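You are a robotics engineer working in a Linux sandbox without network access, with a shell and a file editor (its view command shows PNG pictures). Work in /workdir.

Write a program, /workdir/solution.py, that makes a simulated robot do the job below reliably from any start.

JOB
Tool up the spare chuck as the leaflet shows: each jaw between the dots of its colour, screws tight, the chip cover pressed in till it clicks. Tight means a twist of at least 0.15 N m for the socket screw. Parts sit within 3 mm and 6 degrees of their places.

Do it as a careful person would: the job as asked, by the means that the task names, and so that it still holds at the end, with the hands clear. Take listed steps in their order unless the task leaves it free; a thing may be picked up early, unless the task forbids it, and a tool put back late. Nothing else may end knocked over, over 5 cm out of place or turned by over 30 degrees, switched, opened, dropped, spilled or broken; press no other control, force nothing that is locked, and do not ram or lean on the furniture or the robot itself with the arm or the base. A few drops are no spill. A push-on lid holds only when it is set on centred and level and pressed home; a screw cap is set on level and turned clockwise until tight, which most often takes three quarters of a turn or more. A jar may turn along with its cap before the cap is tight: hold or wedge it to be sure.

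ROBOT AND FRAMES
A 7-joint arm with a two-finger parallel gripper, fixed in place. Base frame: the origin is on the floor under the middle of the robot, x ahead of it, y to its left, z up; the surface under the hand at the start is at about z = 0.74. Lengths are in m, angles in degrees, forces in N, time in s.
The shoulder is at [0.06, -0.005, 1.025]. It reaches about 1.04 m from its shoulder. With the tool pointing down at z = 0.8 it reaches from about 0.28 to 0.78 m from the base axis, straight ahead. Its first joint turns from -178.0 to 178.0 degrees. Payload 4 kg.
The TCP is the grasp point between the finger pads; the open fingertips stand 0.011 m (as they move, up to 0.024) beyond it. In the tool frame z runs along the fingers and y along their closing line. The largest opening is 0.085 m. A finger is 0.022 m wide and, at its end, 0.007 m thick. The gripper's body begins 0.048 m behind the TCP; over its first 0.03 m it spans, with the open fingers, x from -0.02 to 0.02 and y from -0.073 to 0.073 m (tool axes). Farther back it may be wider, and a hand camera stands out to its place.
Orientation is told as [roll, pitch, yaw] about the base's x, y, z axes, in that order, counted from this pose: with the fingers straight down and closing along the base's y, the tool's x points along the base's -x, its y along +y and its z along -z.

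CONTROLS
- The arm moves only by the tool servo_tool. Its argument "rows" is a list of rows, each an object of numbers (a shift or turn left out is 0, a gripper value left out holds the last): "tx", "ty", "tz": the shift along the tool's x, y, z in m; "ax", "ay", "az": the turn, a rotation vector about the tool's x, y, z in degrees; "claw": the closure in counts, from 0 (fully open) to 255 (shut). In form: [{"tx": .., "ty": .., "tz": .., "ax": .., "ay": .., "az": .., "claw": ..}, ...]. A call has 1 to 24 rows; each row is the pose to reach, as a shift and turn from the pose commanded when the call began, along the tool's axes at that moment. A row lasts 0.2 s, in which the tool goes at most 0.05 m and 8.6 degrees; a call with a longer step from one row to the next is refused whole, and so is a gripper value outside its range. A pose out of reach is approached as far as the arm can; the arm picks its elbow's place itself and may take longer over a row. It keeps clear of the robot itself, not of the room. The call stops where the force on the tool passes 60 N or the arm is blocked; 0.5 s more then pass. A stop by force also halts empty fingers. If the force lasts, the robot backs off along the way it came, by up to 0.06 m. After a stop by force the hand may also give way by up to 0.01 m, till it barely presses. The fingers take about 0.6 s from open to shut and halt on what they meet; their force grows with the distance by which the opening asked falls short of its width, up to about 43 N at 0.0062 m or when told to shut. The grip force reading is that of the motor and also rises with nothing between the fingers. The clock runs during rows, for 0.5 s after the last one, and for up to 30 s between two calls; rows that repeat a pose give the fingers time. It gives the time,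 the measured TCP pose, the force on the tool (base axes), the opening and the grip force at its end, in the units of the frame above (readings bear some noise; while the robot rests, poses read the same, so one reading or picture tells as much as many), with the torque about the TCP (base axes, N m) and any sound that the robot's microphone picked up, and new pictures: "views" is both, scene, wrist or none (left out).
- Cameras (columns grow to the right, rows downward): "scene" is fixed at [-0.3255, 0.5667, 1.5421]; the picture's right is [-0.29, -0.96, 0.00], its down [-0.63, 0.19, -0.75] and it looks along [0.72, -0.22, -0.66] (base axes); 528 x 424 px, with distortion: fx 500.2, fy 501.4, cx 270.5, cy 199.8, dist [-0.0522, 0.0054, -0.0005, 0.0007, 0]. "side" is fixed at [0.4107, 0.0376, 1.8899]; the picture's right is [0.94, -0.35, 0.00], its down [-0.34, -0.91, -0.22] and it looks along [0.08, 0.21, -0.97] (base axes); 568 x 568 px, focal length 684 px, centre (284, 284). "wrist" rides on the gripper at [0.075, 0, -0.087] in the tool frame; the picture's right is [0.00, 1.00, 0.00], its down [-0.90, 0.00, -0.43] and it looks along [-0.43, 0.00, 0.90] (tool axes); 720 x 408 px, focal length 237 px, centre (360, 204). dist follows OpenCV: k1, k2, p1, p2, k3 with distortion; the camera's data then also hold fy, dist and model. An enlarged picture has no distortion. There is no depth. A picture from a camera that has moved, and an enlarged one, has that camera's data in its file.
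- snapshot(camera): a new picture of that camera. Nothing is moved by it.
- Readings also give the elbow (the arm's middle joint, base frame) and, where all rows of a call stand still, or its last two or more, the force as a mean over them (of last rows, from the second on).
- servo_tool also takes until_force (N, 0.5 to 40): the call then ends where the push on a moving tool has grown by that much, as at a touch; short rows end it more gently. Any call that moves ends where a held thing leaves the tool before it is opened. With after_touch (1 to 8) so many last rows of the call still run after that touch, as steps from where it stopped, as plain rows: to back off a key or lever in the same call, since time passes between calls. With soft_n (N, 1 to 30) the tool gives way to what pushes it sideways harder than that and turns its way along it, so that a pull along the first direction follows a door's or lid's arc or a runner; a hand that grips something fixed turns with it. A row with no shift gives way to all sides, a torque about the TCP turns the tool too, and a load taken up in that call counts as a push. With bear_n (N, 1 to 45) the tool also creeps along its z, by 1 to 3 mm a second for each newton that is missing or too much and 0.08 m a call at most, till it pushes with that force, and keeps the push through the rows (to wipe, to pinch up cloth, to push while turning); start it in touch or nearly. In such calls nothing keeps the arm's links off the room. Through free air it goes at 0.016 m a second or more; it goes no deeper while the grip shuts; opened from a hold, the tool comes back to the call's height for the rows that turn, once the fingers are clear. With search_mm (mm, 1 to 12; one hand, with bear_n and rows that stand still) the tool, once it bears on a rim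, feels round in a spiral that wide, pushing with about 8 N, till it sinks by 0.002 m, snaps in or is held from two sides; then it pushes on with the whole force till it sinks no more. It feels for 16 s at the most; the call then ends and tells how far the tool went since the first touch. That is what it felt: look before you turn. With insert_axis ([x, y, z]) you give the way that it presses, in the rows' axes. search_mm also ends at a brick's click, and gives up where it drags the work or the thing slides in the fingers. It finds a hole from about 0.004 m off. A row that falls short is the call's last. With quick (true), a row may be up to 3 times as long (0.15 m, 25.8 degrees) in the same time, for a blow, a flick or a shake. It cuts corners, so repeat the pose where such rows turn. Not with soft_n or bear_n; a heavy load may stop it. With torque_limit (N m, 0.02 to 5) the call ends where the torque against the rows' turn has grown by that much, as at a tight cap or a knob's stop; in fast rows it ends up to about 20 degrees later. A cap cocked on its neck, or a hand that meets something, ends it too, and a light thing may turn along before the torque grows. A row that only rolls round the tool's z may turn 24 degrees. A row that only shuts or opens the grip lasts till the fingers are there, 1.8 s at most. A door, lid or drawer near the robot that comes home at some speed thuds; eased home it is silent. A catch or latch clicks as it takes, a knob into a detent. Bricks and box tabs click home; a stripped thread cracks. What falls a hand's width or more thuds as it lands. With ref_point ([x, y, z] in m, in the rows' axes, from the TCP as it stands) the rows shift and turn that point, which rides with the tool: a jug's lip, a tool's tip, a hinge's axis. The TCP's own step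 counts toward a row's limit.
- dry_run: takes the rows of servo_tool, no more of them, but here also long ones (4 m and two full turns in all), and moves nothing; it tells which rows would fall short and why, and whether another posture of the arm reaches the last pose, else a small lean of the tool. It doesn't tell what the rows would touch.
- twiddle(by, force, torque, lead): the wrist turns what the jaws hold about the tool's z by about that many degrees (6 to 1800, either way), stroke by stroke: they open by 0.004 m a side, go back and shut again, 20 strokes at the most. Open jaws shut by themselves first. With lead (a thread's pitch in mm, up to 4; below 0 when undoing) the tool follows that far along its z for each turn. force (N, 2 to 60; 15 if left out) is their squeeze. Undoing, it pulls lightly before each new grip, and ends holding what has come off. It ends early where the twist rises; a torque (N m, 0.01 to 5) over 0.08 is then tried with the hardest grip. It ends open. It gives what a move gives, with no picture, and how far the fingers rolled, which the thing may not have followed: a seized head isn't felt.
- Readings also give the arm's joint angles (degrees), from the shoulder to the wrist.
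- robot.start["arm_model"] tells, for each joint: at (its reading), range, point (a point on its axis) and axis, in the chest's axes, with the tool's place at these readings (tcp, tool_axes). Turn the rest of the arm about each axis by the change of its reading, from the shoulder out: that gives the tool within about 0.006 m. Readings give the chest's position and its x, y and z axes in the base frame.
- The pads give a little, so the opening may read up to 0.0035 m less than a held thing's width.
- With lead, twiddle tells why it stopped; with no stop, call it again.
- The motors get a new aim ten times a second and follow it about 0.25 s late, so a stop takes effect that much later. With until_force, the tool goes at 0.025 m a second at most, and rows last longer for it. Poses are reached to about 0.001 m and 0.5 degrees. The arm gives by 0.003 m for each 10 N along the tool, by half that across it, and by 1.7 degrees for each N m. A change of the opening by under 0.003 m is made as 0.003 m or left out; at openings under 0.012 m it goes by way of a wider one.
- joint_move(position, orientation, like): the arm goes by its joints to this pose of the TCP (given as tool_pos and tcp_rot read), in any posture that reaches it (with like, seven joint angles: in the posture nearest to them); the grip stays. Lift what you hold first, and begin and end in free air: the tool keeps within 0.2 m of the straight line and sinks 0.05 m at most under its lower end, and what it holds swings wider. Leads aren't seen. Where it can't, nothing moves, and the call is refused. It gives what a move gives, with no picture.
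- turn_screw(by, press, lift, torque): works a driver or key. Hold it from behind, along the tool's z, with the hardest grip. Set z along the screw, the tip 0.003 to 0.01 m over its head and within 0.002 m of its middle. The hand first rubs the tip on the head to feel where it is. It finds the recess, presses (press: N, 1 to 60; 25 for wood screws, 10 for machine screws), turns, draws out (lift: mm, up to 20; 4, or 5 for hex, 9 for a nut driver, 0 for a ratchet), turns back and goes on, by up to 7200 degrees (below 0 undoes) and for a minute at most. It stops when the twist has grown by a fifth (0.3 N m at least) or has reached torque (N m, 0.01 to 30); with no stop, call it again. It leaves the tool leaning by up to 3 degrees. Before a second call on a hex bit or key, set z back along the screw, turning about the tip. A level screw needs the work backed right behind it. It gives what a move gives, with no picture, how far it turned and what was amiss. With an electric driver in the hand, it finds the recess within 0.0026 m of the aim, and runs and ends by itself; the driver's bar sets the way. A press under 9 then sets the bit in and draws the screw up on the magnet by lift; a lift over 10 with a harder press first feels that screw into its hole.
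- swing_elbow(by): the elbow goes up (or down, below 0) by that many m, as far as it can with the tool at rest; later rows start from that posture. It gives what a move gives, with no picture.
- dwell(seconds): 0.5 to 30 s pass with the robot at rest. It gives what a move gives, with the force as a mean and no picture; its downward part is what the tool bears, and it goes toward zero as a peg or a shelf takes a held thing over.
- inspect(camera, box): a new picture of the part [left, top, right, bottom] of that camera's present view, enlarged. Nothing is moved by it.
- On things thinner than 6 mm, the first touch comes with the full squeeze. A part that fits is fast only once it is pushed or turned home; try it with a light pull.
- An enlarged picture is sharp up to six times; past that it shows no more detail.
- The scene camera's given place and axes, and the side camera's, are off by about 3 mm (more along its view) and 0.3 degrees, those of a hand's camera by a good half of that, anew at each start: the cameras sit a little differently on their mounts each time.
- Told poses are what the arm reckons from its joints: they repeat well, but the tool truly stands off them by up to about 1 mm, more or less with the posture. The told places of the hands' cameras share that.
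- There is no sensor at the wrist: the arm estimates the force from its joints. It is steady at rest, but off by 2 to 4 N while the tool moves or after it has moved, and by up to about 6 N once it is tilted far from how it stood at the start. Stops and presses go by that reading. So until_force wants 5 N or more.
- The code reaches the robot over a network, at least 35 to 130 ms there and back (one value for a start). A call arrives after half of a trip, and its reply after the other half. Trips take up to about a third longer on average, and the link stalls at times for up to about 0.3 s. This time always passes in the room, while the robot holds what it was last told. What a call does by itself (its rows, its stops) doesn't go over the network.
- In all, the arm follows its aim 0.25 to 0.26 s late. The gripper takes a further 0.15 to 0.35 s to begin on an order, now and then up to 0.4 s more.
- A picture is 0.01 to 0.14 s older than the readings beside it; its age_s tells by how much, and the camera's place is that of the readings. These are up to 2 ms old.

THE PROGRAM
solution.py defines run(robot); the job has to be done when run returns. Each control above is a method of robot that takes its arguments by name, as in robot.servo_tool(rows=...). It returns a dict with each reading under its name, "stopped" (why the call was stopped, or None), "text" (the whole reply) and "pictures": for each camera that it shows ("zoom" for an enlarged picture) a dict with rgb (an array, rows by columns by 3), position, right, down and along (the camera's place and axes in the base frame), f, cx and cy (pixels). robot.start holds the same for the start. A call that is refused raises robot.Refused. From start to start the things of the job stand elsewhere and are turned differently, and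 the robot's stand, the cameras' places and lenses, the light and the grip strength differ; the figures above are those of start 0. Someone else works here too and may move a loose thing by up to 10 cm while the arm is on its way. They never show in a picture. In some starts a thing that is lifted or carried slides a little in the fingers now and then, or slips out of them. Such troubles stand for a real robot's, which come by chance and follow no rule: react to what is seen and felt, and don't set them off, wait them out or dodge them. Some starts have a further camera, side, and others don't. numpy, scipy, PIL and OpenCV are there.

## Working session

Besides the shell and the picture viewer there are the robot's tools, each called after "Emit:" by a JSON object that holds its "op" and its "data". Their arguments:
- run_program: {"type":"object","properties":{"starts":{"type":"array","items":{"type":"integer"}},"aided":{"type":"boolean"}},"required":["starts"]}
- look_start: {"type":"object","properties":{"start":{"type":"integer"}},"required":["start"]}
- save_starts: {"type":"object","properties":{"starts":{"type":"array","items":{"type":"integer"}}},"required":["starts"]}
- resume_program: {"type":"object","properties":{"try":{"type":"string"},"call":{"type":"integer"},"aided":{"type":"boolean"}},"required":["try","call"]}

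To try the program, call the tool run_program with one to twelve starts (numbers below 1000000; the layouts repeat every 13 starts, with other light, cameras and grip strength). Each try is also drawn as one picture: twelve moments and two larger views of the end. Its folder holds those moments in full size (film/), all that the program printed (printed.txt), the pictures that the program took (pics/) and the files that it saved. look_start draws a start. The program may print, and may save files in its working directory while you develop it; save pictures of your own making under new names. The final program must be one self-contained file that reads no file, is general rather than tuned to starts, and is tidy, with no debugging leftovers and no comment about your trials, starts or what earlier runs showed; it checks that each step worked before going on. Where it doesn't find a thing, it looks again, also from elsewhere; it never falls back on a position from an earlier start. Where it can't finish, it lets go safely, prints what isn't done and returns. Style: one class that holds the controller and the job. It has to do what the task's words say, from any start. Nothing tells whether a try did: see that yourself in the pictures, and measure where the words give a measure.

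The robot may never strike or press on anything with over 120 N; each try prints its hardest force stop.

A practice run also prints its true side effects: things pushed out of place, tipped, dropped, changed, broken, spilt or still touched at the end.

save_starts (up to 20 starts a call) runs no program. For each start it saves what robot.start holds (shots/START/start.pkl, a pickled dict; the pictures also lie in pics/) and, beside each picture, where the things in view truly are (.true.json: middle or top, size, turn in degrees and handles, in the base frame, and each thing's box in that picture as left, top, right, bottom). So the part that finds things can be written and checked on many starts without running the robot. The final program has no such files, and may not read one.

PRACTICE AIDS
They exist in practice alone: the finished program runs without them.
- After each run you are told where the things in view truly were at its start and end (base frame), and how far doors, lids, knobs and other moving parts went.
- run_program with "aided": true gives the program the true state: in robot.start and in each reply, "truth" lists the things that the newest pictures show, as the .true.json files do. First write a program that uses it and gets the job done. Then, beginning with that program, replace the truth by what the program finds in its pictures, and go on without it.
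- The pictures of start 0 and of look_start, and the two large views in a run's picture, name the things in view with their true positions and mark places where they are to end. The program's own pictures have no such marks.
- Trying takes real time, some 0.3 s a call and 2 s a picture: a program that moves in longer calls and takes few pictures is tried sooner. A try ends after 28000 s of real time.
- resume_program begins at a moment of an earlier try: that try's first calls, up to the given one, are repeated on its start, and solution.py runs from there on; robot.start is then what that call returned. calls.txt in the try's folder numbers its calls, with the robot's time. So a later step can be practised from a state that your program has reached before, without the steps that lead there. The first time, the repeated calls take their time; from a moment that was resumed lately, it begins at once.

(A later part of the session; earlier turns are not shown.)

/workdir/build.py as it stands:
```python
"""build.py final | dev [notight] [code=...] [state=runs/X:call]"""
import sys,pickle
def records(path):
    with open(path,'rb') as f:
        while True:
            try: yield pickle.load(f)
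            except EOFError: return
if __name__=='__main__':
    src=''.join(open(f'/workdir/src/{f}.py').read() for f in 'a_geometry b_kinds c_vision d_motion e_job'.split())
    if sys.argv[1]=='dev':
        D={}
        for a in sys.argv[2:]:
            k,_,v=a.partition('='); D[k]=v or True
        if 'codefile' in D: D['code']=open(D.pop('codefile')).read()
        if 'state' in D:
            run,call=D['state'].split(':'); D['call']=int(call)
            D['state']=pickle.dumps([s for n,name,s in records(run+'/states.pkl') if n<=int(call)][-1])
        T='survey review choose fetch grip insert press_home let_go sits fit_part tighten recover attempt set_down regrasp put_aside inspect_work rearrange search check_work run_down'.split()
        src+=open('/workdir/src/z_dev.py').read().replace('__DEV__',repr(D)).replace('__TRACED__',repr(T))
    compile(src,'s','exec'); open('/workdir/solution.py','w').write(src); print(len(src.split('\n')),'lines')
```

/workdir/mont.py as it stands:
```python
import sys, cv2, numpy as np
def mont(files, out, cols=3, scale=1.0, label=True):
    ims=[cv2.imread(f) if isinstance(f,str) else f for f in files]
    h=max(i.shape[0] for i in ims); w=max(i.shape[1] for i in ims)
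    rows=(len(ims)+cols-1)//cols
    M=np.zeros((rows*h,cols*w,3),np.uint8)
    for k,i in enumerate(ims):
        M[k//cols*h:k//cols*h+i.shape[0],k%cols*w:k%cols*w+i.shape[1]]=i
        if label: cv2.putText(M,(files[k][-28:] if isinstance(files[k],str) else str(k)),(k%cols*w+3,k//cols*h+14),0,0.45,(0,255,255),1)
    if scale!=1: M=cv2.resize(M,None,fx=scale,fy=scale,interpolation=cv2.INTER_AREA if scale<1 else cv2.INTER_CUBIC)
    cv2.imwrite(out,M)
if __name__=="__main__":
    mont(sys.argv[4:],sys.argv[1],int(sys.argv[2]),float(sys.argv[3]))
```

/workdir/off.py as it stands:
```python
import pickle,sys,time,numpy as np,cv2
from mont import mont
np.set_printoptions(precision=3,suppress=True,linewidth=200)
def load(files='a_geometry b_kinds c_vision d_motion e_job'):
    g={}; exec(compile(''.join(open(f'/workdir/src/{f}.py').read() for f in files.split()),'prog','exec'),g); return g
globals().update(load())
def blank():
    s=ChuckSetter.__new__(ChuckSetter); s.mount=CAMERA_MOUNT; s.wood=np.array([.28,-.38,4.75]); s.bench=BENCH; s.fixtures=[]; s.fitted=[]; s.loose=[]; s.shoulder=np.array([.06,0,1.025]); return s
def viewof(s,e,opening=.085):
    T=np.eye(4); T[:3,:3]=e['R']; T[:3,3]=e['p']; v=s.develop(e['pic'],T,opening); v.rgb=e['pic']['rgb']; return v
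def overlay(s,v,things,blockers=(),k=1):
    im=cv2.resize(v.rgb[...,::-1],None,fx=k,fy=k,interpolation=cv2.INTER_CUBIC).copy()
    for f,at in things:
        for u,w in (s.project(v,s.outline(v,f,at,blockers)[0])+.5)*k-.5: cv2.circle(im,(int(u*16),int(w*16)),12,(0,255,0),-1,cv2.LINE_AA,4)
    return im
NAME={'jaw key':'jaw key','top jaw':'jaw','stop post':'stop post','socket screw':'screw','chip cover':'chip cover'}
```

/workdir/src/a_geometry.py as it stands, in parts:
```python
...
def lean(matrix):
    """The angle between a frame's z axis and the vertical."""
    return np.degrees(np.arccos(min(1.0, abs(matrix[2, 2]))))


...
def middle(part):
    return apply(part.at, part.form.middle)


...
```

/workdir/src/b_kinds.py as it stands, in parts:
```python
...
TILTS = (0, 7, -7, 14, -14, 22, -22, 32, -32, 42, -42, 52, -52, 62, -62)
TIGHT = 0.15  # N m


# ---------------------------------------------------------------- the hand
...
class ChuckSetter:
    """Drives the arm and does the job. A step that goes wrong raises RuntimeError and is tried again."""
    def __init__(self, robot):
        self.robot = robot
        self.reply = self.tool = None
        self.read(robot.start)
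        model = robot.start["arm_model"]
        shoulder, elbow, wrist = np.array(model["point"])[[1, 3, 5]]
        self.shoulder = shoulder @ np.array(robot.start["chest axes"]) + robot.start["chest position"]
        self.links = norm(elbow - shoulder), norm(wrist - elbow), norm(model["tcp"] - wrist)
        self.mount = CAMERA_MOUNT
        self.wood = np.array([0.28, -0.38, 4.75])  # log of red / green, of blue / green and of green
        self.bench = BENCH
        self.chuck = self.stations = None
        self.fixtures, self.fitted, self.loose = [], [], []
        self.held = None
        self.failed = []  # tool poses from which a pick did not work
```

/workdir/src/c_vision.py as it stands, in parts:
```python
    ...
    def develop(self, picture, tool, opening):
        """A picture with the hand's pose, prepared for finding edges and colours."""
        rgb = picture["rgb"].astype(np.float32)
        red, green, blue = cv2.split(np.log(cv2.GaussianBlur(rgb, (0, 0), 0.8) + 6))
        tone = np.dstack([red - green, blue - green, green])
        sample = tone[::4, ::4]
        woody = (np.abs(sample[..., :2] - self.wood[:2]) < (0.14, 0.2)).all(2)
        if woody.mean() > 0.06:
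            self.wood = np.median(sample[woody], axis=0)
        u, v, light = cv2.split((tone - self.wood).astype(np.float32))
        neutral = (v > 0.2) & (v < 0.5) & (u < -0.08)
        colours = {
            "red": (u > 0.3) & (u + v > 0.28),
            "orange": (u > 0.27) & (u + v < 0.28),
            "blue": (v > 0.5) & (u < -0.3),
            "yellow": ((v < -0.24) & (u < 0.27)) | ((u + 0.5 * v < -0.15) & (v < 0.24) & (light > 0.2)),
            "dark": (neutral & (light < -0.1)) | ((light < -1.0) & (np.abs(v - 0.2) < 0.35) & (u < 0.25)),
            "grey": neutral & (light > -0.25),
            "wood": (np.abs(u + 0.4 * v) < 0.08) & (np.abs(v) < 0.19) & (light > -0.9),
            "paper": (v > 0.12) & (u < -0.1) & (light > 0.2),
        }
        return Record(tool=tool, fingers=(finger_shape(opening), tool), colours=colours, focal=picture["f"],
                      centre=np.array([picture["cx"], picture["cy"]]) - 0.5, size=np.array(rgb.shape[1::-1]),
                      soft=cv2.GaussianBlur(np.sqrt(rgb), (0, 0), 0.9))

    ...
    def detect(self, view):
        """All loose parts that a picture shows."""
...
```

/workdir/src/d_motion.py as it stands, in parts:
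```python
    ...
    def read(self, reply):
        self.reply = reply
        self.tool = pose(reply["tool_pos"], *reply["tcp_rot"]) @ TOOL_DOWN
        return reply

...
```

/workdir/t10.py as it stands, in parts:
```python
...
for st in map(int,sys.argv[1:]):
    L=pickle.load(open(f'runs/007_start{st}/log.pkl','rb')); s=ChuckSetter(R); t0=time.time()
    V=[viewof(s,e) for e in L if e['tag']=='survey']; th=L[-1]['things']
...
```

```bash
cd /workdir/runs/012_start0; cut -c1-260 out.txt | head -120
```

```text
   0    0.0  > attempt finding the chuck
   0    0.0    > survey
  28   40.6      fit survey CHUCK share 0.63 mm [-0.12  0.7  -0.25] deg [ 0.    0.   -0.02]
  28   40.6      fit survey CHUCK share 0.62 mm [-0.   -0.01  0.  ] deg [0. 0. 0.]
  28   40.6      > review [view, view, view, view, view, view, view]
  28   40.6      < review [stop post@[0.7726 0.0712 0.7652]/l0/s1.63, red jaw@[0.3204 0.4393 0.7577]/l0/s1.61, yellow jaw@[0.2879 0.7301 0.7577]/l0/s1.58, screw@[0.3955 0.2167 0.7453]/l83/s1.56, chip cover@[0.4423 0.5621 0.7547]/l0/s1.55, screw@[0.6269 0.0577 
  28   40.6  > attempt chip cover chip cover <[0.502  0.361  0.8017] [ 0.  0. 45.]>
  28   40.6    > fit_part chip cover <[0.502  0.361  0.8017] [ 0.  0. 45.]>
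  28   40.6      > fetch chip cover <[0.502  0.361  0.8017] [ 0.  0. 45.]>
  28   40.6        > choose chip cover <[0.502  0.361  0.8017] [ 0.  0. 45.]>
  28   40.6        < choose plan(chip cover@[0.4423 0.5621 0.7547]/l0/s1.55 cost 1 tilt 0 open 0.028 tool <[0.4423 0.5621 0.7797] [180.    0.  164.9]>) cpu 0.1
  31   51.5        > review [view]
  31   51.5        < review [chip cover@[0.4423 0.5625 0.7547]/l0/s1.64] cpu 0.2
  31   51.5        > grip plan(chip cover@[0.4423 0.5625 0.7547]/l0/s1.64 cost 1 tilt 0 open 0.028 tool <[0.4423 0.5625 0.7797] [180.    0.  150.3]>)
  35   58.8        < grip <[0.502  0.361  0.8017] [  0.   0. -15.]> cpu 0.0
  35   58.8      < fetch <[0.502  0.361  0.8017] [  0.   0. -15.]> cpu 0.5
  35   58.8      > insert <[0.502  0.361  0.8017] [  0.   0. -15.]>
  37   61.4        fit measure_hold COVER share 0.46 mm [-0.15  0.06  0.06] deg [-0.14 -0.3   0.01]
  38   61.4        fit measure_seat CHUCK share 0.58 mm [-0.26 -0.02 -0.01] deg [ 0.    0.   -0.03]
  43   83.5      > press_home
  44   87.1      > let_go
  49   92.9      < let_go chip cover@[0.5025 0.3608 0.8118]/l0/s1.64 cpu 0.0
  49   92.9      > sits COVER <[0.502  0.361  0.8017] [ 0.  0. 45.]>
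  51   94.8        fit sits COVER share 0.61 mm [0.12 0.04 0.  ] deg [0.   0.   0.03]
  51   94.8      < sits True cpu 0.1
  51   94.8    < fit_part chip cover@[0.502  0.361  0.8167]/l0/s1.64 cpu 0.9
  51   94.8  < attempt chip cover@[0.502  0.361  0.8167]/l0/s1.64 cpu 0.9
  51   94.8  > attempt jaw key (red) jaw key <[0.5303 0.3893 0.8127] [ 0.  0. 45.]>
  51   94.8    > fit_part jaw key <[0.5303 0.3893 0.8127] [ 0.  0. 45.]>
  51   94.8      > fetch jaw key <[0.5303 0.3893 0.8127] [ 0.  0. 45.]>
  51   94.8        > choose jaw key <[0.5303 0.3893 0.8127] [ 0.  0. 45.]>
  51   94.8        < choose plan(jaw key@[0.3189 0.3091 0.7477]/l0/s1.31 cost 11 tilt 0 open 0.032 tool <[0.3189 0.3091 0.7721] [180.    0.  136.8]>) cpu 0.2
  53   97.3        > review [view]
  53   97.3        < review [jaw key@[0.3182 0.3096 0.7457]/l89/s1.07] cpu 0.2
  53   97.3        > choose jaw key <[0.5303 0.3893 0.8127] [ 0.  0. 45.]>
  53   97.3        < choose plan(jaw key@[0.5319 0.49   0.7477]/l0/s1.48 cost 24 tilt 0 open 0.024 tool <[0.5319 0.49   0.7723] [-180.     0.   -92.9]>) cpu 0.2
  56  105.7        > review [view]
  56  105.7        < review [jaw key@[0.5324 0.49   0.7477]/l0/s1.55] cpu 0.2
  56  105.7        > grip plan(jaw key@[0.5324 0.49   0.7477]/l0/s1.55 cost 17 tilt 0 open 0.024 tool <[0.5324 0.49   0.7723] [-180.     0.   -97.8]>)
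  60  112.9        < grip <[0.5303 0.3893 0.8127] [   0.    0. -135.]> cpu 0.0
  60  112.9      < fetch <[0.5303 0.3893 0.8127] [   0.    0. -135.]> cpu 1.1
  60  112.9      > insert <[0.5303 0.3893 0.8127] [   0.    0. -135.]>
  63  117.7        fit measure_hold KEY share 0.44 mm [0.95 0.08 0.07] deg [ 0.1   0.21 -0.02]
  64  117.7        fit measure_seat CHUCK share 0.59 mm [ 0.29  0.05 -0.07] deg [0.   0.   0.01]
  68  122.2      > let_go
  70  124.8      < let_go jaw key@[0.5307 0.3884 0.8223]/l0/s1.55 cpu 0.0
  70  124.8      > sits KEY <[0.5303 0.3893 0.8127] [ 0.  0. 45.]>
  72  126.5        fit sits KEY share 0.73 mm [-0.02  0.14  0.  ] deg [ 0.    0.   -0.32]
  72  126.5      < sits True cpu 0.1
  72  126.5    < fit_part jaw key@[0.5303 0.3893 0.8207]/l0/s1.55 cpu 1.6
  72  126.5  < attempt jaw key@[0.5303 0.3893 0.8207]/l0/s1.55 cpu 1.6
  72  126.5  > attempt jaw key (blue) jaw key <[0.4634 0.3714 0.8127] [  0.   0. 165.]>
  72  126.5    > fit_part jaw key <[0.4634 0.3714 0.8127] [  0.   0. 165.]>
  72  126.5      > fetch jaw key <[0.4634 0.3714 0.8127] [  0.   0. 165.]>
  72  126.5        > choose jaw key <[0.4634 0.3714 0.8127] [  0.   0. 165.]>
  96  152.6          > review [view, view, view, view, view, view, view, view, view]
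  96  152.6          < review [yellow jaw@[0.2879 0.7303 0.7577]/l0/s1.63, red jaw@[0.3206 0.439  0.7577]/l0/s1.59, blue jaw@[0.3372 0.6279 0.7577]/l0/s1.51, stop post@[ 0.6221 -0.0132  0.7652]/l0/s1.46, stop post@[0.7722 0.0712 0.7652]/l0/s1.46, screw@[0.6262
  96  152.6        < choose plan(jaw key@[0.2587 0.3337 0.7477]/l0/s1.28 cost 11 tilt 0 open 0.032 tool <[0.2587 0.3337 0.7721] [ 180.     0.  -147.7]>) cpu 6.5
  98  161.9        > review [view]
  98  161.9        < review [jaw key@[0.2584 0.3338 0.7477]/l0/s1.46, jaw key@[0.3182 0.3089 0.7477]/l0/s1.38] cpu 0.4
  98  161.9        > grip plan(jaw key@[0.2584 0.3338 0.7477]/l0/s1.46 cost 9 tilt 0 open 0.032 tool <[0.2584 0.3338 0.7721] [-180.     0.  -145.6]>)
 102  169.5        < grip <[0.4634 0.3714 0.8127] [  0.   0. -15.]> cpu 0.0
 102  169.5      < fetch <[0.4634 0.3714 0.8127] [  0.   0. -15.]> cpu 7.1
 102  169.5      > insert <[0.4634 0.3714 0.8127] [  0.   0. -15.]>
 104  172.4        fit measure_hold KEY share 0.79 mm [-0.    0.04  0.01] deg [ 0.   -0.04  0.  ]
 105  172.4        fit measure_seat CHUCK share 0.52 mm [-0.07 -0.07  0.06] deg [ 0.    0.   -0.06]
 109  176.9      > let_go
 111  179.4      < let_go jaw key@[0.463  0.3715 0.8207]/l0/s1.46 cpu 0.0
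 111  179.4      > sits KEY <[0.4634 0.3714 0.8127] [  0.   0. 165.]>
 113  181.1        fit sits KEY share 0.76 mm [-0.14  0.1   0.  ] deg [0.   0.   0.11]
 113  181.1      < sits True cpu 0.1
 113  181.1    < fit_part jaw key@[0.4634 0.3714 0.8207]/l0/s1.46 cpu 7.5
 113  181.1  < attempt jaw key@[0.4634 0.3714 0.8207]/l0/s1.46 cpu 7.5
 113  181.1  > attempt jaw key (yellow) jaw key <[0.5123 0.3224 0.8127] [  0.   0. -75.]>
 113  181.1    > fit_part jaw key <[0.5123 0.3224 0.8127] [  0.   0. -75.]>
 113  181.1      > fetch jaw key <[0.5123 0.3224 0.8127] [  0.   0. -75.]>
 113  181.1        > choose jaw key <[0.5123 0.3224 0.8127] [  0.   0. -75.]>
 113  181.1        < choose plan(jaw key@[0.3182 0.3089 0.7477]/l0/s1.38 cost 10 tilt 0 open 0.032 tool <[0.3182 0.3089 0.7721] [180.   0. 138.]>) cpu 0.0
 115  183.3        > review [view]
 115  183.3        < review [] cpu 0.0
 116  183.3        > review [view]
 116  183.3        < review [] cpu 0.4
 116  183.3        > choose jaw key <[0.5123 0.3224 0.8127] [  0.   0. -75.]>
 135  205.3          > review [view, view, view, view, view, view, view, view, view]
 135  205.3          < review [] cpu 3.1
 158  233.2          > review [view, view, view, view, view, view, view, view, view]
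 158  233.2          < review [] cpu 3.4
 179  265.3          > review [view, view, view, view, view, view, view, view, view]
 179  265.3          < review [screw@[ 0.458  -0.1305  0.7453]/l83/s1.03, screw@[-0.0392  0.4249  0.7453]/l83/s1.02] cpu 4.9
 179  265.3        ! FAIL choose RuntimeError('it was not found')
 179  265.3      ! FAIL fetch RuntimeError('it was not found')
 179  265.3    ! FAIL fit_part RuntimeError('it was not found')
jaw key (yellow): it was not found
 179  265.3    > recover
 180  271.5    > fit_part jaw key <[0.5123 0.3224 0.8127] [  0.   0. -75.]>
 180  271.5      > fetch jaw key <[0.5123 0.3224 0.8127] [  0.   0. -75.]>
 180  271.5        > choose jaw key <[0.5123 0.3224 0.8127] [  0.   0. -75.]>
 203  298.5          > review [view, view, view, view, view, view, view, view, view]
 203  298.5          < review [screw@[0.0382 0.4003 0.7453]/l83/s1.05] cpu 3.6
 225  327.4          > review [view, view, view, view, view, view, view, view, view]
 225  327.4          < review [] cpu 4.4
 246  361.1          > review [view, view, view, view, view, view, view, view, view]
 246  361.1          < review [screw@[-0.0356  0.4241  0.7453]/l83/s1.03] cpu 4.6
 246  361.1        ! FAIL choose RuntimeError('it was not found')
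 246  361.1      ! FAIL fetch RuntimeError('it was not found')
 246  361.1    ! FAIL fit_part RuntimeError('it was not found')
jaw key (yellow): it was not found
 246  361.1    > recover
 247  366.9    > fit_part jaw key <[0.5123 0.3224 0.8127] [  0.   0. -75.]>
 247  366.9      > fetch jaw key <[0.5123 0.3224 0.8127] [  0.   0. -75.]>
 247  366.9        > choose jaw key <[0.5123 0.3224 0.8127] [  0.   0. -75.]>
 269  393.0          > review [view, view, view, view, view, view, view, view, view]
 269  393.0          < review [] cpu 2.9
 291  422.1          > review [view, view, view, view, view, view, view, view, view]
 291  422.1          < review [screw@[0.3662 0.0005 0.7453]/l83/s1.03, screw@[0.2315 0.2576 0.7453]/l83/s1.02] cpu 3.7
 312  454.7          > review [view, view, view, view, view, view, view, view, view]
 312  454.7          < review [screw@[-0.0391  0.426   0.7453]/l83/s1.05, screw@[ 0.476  -0.0115  0.7453]/l83/s1.00] cpu 3.9
 312  454.7        ! FAIL choose RuntimeError('it was not found')
 312  454.7      ! FAIL fetch RuntimeError('it was not found')
 312  454.7    ! FAIL fit_part RuntimeError('it was not found')
```

```bash
cd /workdir/runs/012_start0; sed -n 29,51p trace.txt | cut -c1-330; ls ov | head -40 | tr '\n' ' '; cd /workdir; python3 mont.py pics/m.png 2 1 runs/012_start0/ov/0053_detect.jpg runs/012_start0/ov/0098_detect.jpg runs/012_start0/ov/0115_detect.jpg runs/012_start0/ov/0116_detect.jpg
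```

```text
29 swing_elbow {'by': 0.3} t 49.2 [0.5415 0.3537 0.9003] [ -0.1   0.1 -10.5] F [0.7, 0.7, 0.8] Tz 0.03 op 0.0851  out of reach, approached as far as the arm can: row 1
30 servo_tool {'rows': 8} t 51.5 [0.4414 0.5621 0.86  ] [  0.    0.1 -14.9] F [0.7, 0.5, 0.3] Tz 0.12 op 0.0276  mean force: [0.41, 0.47, 0.45]
31 inspect {'camera': 'wrist', 'box': [249, 125, 471, 251]} t None [] [] F None Tz 0 op None  
32 servo_tool {'rows': 3} t 53.1 [0.443  0.5622 0.8395] [ -0.2   0.  -29.8] F [1.6, 0.0, 1.1] Tz 0.02 op 0.0276  
33 servo_tool {'rows': 13, 'until_force': 12} t 56.2 [0.4421 0.5626 0.7799] [  0.2   0.2 -29.7] F [0.8, 1.3, 1.1] Tz 0.22 op 0.0276  
34 servo_tool {'rows': 1} t 57.4 [0.4422 0.5627 0.7803] [  0.2   0.2 -29.7] F [0.9, 1.1, 1.4] Tz 0.16 op 0.0157  mean force: [0.73, 1.16, 1.21]
35 servo_tool {'rows': 4} t 58.8 [0.4422 0.5629 0.8152] [  0.2   0.2 -29.7] F [1.6, 0.7, -0.9] Tz -0.1 op 0.0157  
36 servo_tool {'rows': 10} t 61.4 [0.5017 0.3606 0.8623] [  0.2  -0.1 -44.8] F [0.6, 0.1, -0.6] Tz 0.16 op 0.0157  
37 inspect {'camera': 'wrist', 'box': [300, 205, 420, 273]} t None [] [] F None Tz 0 op None  
38 inspect {'camera': 'wrist', 'box': [201, 127, 520, 308]} t None [] [] F None Tz 0 op None  
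39 servo_tool {'rows': 2} t 62.7 [0.5009 0.3635 0.858 ] [  0.    0.4 -44.7] F [0.2, 0.0, 1.0] Tz 0.17 op 0.0157  
40 servo_tool {'rows': 2} t 63.6 [0.5013 0.3615 0.8563] [ -0.1   0.4 -44.8] F [1.7, 0.8, 0.8] Tz 0.24 op 0.0157  
41 servo_tool {'rows': 2} t 64.6 [0.5008 0.3611 0.8536] [ -0.1   0.3 -44.8] F [1.4, 0.8, -0.2] Tz 0.23 op 0.0157  
42 servo_tool {'rows': 5, 'until_force': 8} t 66.2 [0.5018 0.3611 0.8476] [ -0.1   0.4 -44.7] F [1.6, -0.7, -0.8] Tz 0.11 op 0.0157 STOP stopped in row 5: the force on the tool changed by as much as was asked; the commanded pose now lies on the row's line, as far along as the tool got stopped in row 5: the force on the tool chan
43 servo_tool {'rows': 3, 'bear_n': 10, 'search_mm': 4} t 83.5 [0.5018 0.3606 0.8432] [  0.3   0.6 -42.7] F [-2.8, 2.4, 8.7] Tz -0.09 op 0.0157  mean force: [0.63, -0.95, 7.82] the tool went since the first touch: [0.0, -0.0006, -0.0001]
44 servo_tool {'rows': 15, 'bear_n': 30} t 87.1 [0.5023 0.3607 0.8374] [  0.5   0.6 -42.7] F [-7.0, -1.2, 29.6] Tz 0.07 op 0.0157  mean force: [-7.35, -1.01, 26.79] heard: snap
45 servo_tool {'rows': 2} t 88.0 [0.5023 0.3607 0.8374] [  0.5   0.6 -42.7] F [-3.6, 1.6, 17.6] Tz 0.05 op 0.0157  
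46 servo_tool {'rows': 2} t 89.0 [0.5023 0.3607 0.8374] [  0.4   0.6 -42.7] F [-1.1, 3.9, 8.1] Tz 0.06 op 0.0157  
47 servo_tool {'rows': 2} t 90.0 [0.5023 0.3607 0.8374] [  0.4   0.6 -42.7] F [-0.1, 5.1, 3.5] Tz 0.08 op 0.0157  
48 servo_tool {'rows': 1} t 91.5 [0.5023 0.3606 0.8373] [  0.4   0.6 -42.7] F [0.7, 1.3, 0.5] Tz 0.16 op 0.0217  mean force: [0.59, 1.64, 0.73]
49 servo_tool {'rows': 4} t 92.9 [0.5024 0.3573 0.8758] [  0.    0.4 -42.7] F [-0.6, 0.1, 0.2] Tz -0.01 op 0.0217  
50 servo_tool {'rows': 4} t 94.8 [0.5094 0.3547 0.9168] [  0.3   0.  -42.7] F [1.3, 0.3, 0.7] Tz 0.08 op 0.0851  mean force: [1.32, 0.11, 0.58]
51 inspect {'camera': 'wrist', 'box': [296, 142, 422, 214]} t None [] [] F None Tz 0 op None  
0003_detect.jpg 0005_detect.jpg 0007_detect.jpg 0009_detect.jpg 0011_detect.jpg 0014_detect.jpg 0017_detect.jpg 0020_survey_CHUCK.jpg 0031_detect.jpg 0037_measure_hold_COVER.jpg 0038_measure_seat_CHUCK.jpg 0051_sits_COVER.jpg 0053_detect.jpg 0056_detect.jpg 0063_measure_hold_KEY.jpg 0064_measure_seat_CHUCK.jpg 0072_sits_KEY.jpg 0074_detect.jpg 0077_detect.jpg 0079_detect.jpg 0082_detect.jpg 0085_detect.jpg 0087_detect.jpg 0090_detect.jpg 0093_detect.jpg 0096_detect.jpg 0098_detect.jpg 0104_measure_hold_KEY.jpg 0105_measure_seat_CHUCK.jpg 0113_sits_KEY.jpg 0115_detect.jpg 0116_detect.jpg 0118_detect.jpg 0121_detect.jpg 0123_detect.jpg 0125_detect.jpg 0127_detect.jpg 0129_detect.jpg 0131_detect.jpg 0133_detect.jpg 
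```

View /workdir/pics/m.png

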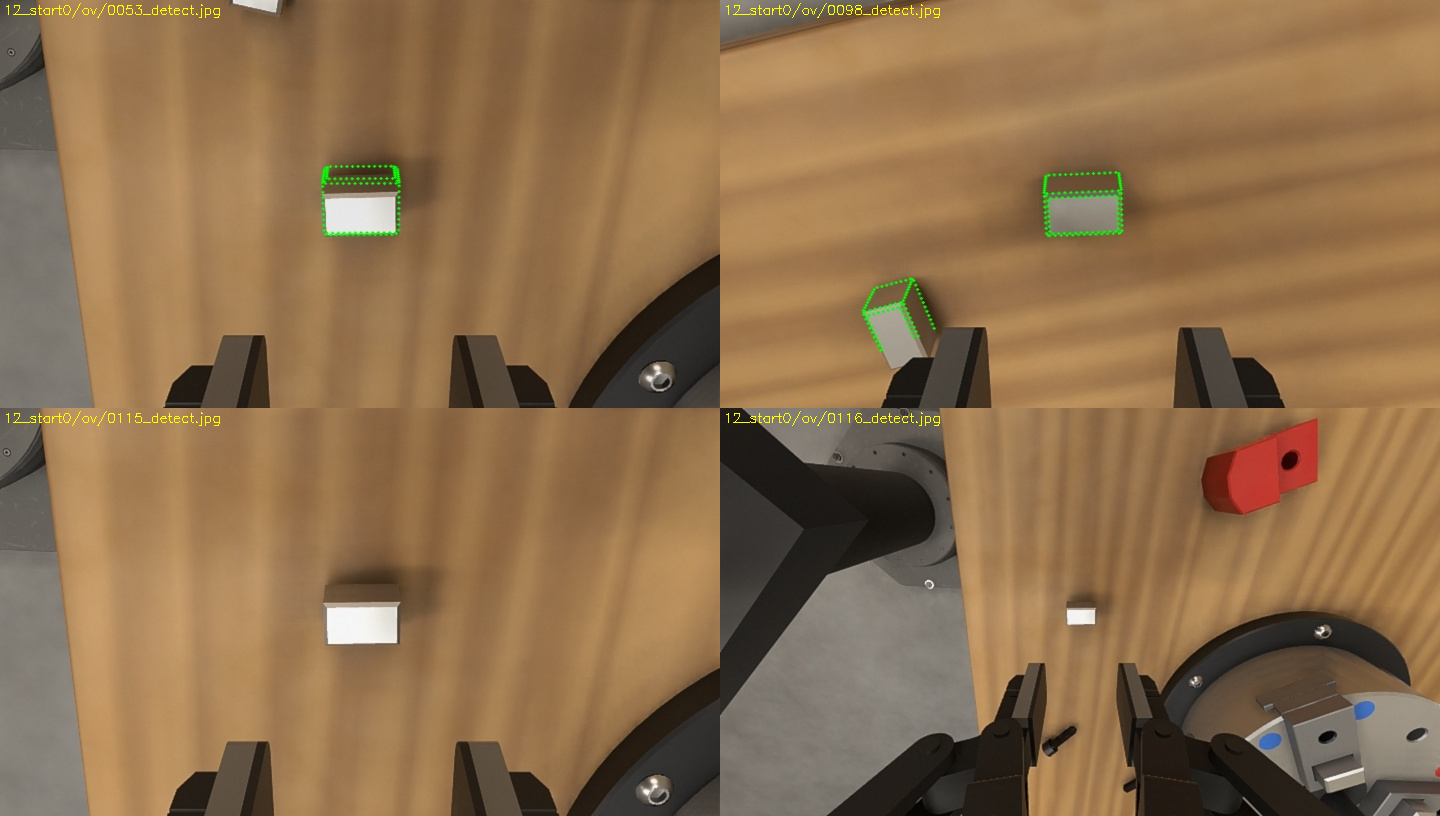

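```bash
cd /workdir; cat >> off.py <<'EOF'
from build import records
S0=pickle.load(open('/workdir/shots/0/start.pkl','rb'))
class R0: start=S0
def replay(run,call=10**9):
    """A controller in the state of the last step begun at or before the call, and the run's pictures by call number."""
    import glob
    run=glob.glob(f'/workdir/runs/{run}')[0]
    s=ChuckSetter(R0); d=dict([x for n,_,x in records(run+'/states.pkl') if n<=call][-1])
    un=lambda p: None if p is None else Record(**dict(p,form=globals()[p['form']]))
    for k in ('fitted','loose'): d[k]=[un(p) for p in d[k]]
    d['held']=un(d['held']); d['fixtures']=[(globals()[f],at) for f,at in d['fixtures']]; vars(s).update(d)
    return s,{e['n']:e for e in records(run+'/views.pkl')}
def vw(s,e):
    pic=dict(e['pic'],rgb=cv2.imdecode(e['pic']['png'],1)); v=s.develop(pic,e['tool'],e['opening']); v.rgb=pic['rgb']; return v
PAL=dict(red=(0,0,255),orange=(0,128,255),blue=(255,0,0),yellow=(0,255,255),dark=(60,0,60),grey=(200,200,200),wood=(40,80,120),paper=(255,255,255))
def masks(v):
    im=np.zeros_like(v.rgb); im[:]=(0,90,0)
    for c in ('wood','paper','grey','dark','red','orange','blue','yellow'): im[v.colours[c]]=PAL[c]
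    return im
def show(ps): return [(p.kind,middle(p).round(4).tolist(),round(lean(p.at)),round(p.match,2),round(p.share,2)) for p in ps]
EOF
cat > t11.py <<'EOF'
from off import *
s,V=replay('012_start0',0)
for n,e in V.items():
    if n>135: break
    v=vw(s,e); print(n,s.wood)
EOF
python3 t11.py
```

```text
3 [ 0.245 -0.379  4.936]
5 [ 0.251 -0.397  4.949]
7 [ 0.259 -0.408  4.86 ]
9 [ 0.254 -0.389  5.008]
11 [ 0.247 -0.38   4.873]
14 [ 0.256 -0.396  4.912]
17 [ 0.263 -0.419  4.833]
20 [ 0.277 -0.395  4.548]
23 [ 0.274 -0.394  4.56 ]
25 [ 0.269 -0.381  4.651]
28 [ 0.272 -0.39   4.684]
31 [ 0.26  -0.388  4.785]
37 [ 0.26  -0.388  4.785]
38 [ 0.264 -0.39   4.719]
51 [ 0.264 -0.39   4.719]
53 [ 0.258 -0.392  4.782]
56 [ 0.272 -0.402  4.679]
63 [ 0.27  -0.418  4.734]
64 [ 0.276 -0.414  4.717]
72 [ 0.277 -0.402  4.283]
74 [ 0.241 -0.372  5.089]
77 [ 0.248 -0.388  4.934]
79 [ 0.255 -0.403  4.886]
82 [ 0.26  -0.411  4.894]
85 [ 0.25  -0.383  4.818]
87 [ 0.251 -0.388  4.837]
90 [ 0.262 -0.411  4.89 ]
93 [ 0.262 -0.417  4.808]
96 [ 0.26  -0.418  4.91 ]
98 [ 0.267 -0.406  4.85 ]
104 [ 0.166 -0.219  3.66 ]
105 [ 0.127 -0.174  4.566]
113 [ 0.027 -0.048  4.706]
115 [ 0.037 -0.061  4.857]
116 [ 0.05  -0.072  4.556]
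118 [ 0.038 -0.064  4.834]
121 [ 0.04  -0.065  4.856]
123 [ 0.045 -0.067  4.905]
125 [ 0.045 -0.067  4.913]
127 [ 0.049 -0.1    4.903]
129 [ 0.053 -0.104  4.916]
131 [ 0.054 -0.083  4.794]
133 [ 0.042 -0.072  4.868]
135 [ 0.041 -0.071  4.919]
```

```bash
cd /workdir; python3 - <<'EOF'
import re
p='src/c_vision.py'; s=open(p).read()
s=s.replace("""        woody = (np.abs(sample[..., :2] - self.wood[:2]) < (0.14, 0.2)).all(2)
        if woody.mean() > 0.06:""","""        woody = (np.abs(sample[..., :2] - WOOD[:2]) < (0.14, 0.2)).all(2)
        if woody.mean() > 0.2:""")
open(p,'w').write(s)
p='src/b_kinds.py'; s=open(p).read()
s=s.replace("self.wood = np.array([0.28, -0.38, 4.75])  # log of red / green, of blue / green and of green","self.wood = WOOD")
s=s.replace("TIGHT = 0.15  # N m\n","TIGHT = 0.15  # N m\nWOOD = np.array([0.28, -0.38, 4.75])  # the bench's colour: log of red / green, of blue / green and of green\n")
open(p,'w').write(s)
EOF
cat > t11.py <<'EOF'
from off import *
s,V=replay('012_start0',30)
ims=[]
for n in (53,98,115,116):
    v=vw(s,V[n]); P=s.detect(v); print(n,s.wood,show(P)); ims+=[overlay(s,v,[(p.form,p.at) for p in P]),masks(v)]
mont(ims,'pics/m.png',2,.8)
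for st in range(101,113):
    L=pickle.load(open(f'runs/007_start{st}/log.pkl','rb')); s=blank(); w=[]
    for e in L:
        if 'pic' in e: viewof(s,e); w.append(s.wood)
    print(st,np.min(w,0),np.max(w,0))
EOF
python3 t11.py
```

```text
53 [ 0.258 -0.392  4.782] [('jaw key', [0.3182, 0.3096, 0.7457], 90, 0.81, np.float64(0.27))]
98 [ 0.267 -0.406  4.85 ] [('jaw key', [0.2584, 0.3338, 0.7477], 0, 0.78, np.float64(0.57)), ('jaw key', [0.3182, 0.3089, 0.7477], 0, 0.62, np.float64(0.64))]
115 [ 0.258 -0.394  4.845] [('jaw key', [0.3182, 0.3095, 0.7457], 90, 0.83, np.float64(0.28))]
116 [ 0.26  -0.393  4.809] [('red jaw', [0.3202, 0.4391, 0.7577], 0, 0.82, np.float64(0.49)), ('screw', [0.3949, 0.2166, 0.7453], 83, 0.75, np.float64(0.69)), ('jaw key', [0.3181, 0.3092, 0.7457], 90, 0.87, np.float64(0.4))]
101 [ 0.254 -0.372  4.816] [ 0.287 -0.309  5.018]
102 [ 0.269 -0.431  4.503] [ 0.327 -0.342  4.936]
103 [ 0.256 -0.45   4.531] [ 0.297 -0.367  4.761]
104 [ 0.258 -0.433  4.523] [ 0.315 -0.333  4.891]
105 [ 0.242 -0.409  4.474] [ 0.295 -0.325  4.878]
106 [ 0.243 -0.397  4.468] [ 0.293 -0.326  4.943]
107 [ 0.244 -0.364  4.557] [ 0.272 -0.31   4.757]
108 [ 0.283 -0.42   4.587] [ 0.332 -0.334  4.841]
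109 [ 0.219 -0.402  4.633] [ 0.273 -0.324  4.941]
110 [ 0.316 -0.467  4.519] [ 0.358 -0.399  4.884]
111 [ 0.302 -0.451  4.659] [ 0.349 -0.368  4.918]
112 [ 0.249 -0.412  4.527] [ 0.294 -0.336  4.78 ]
```

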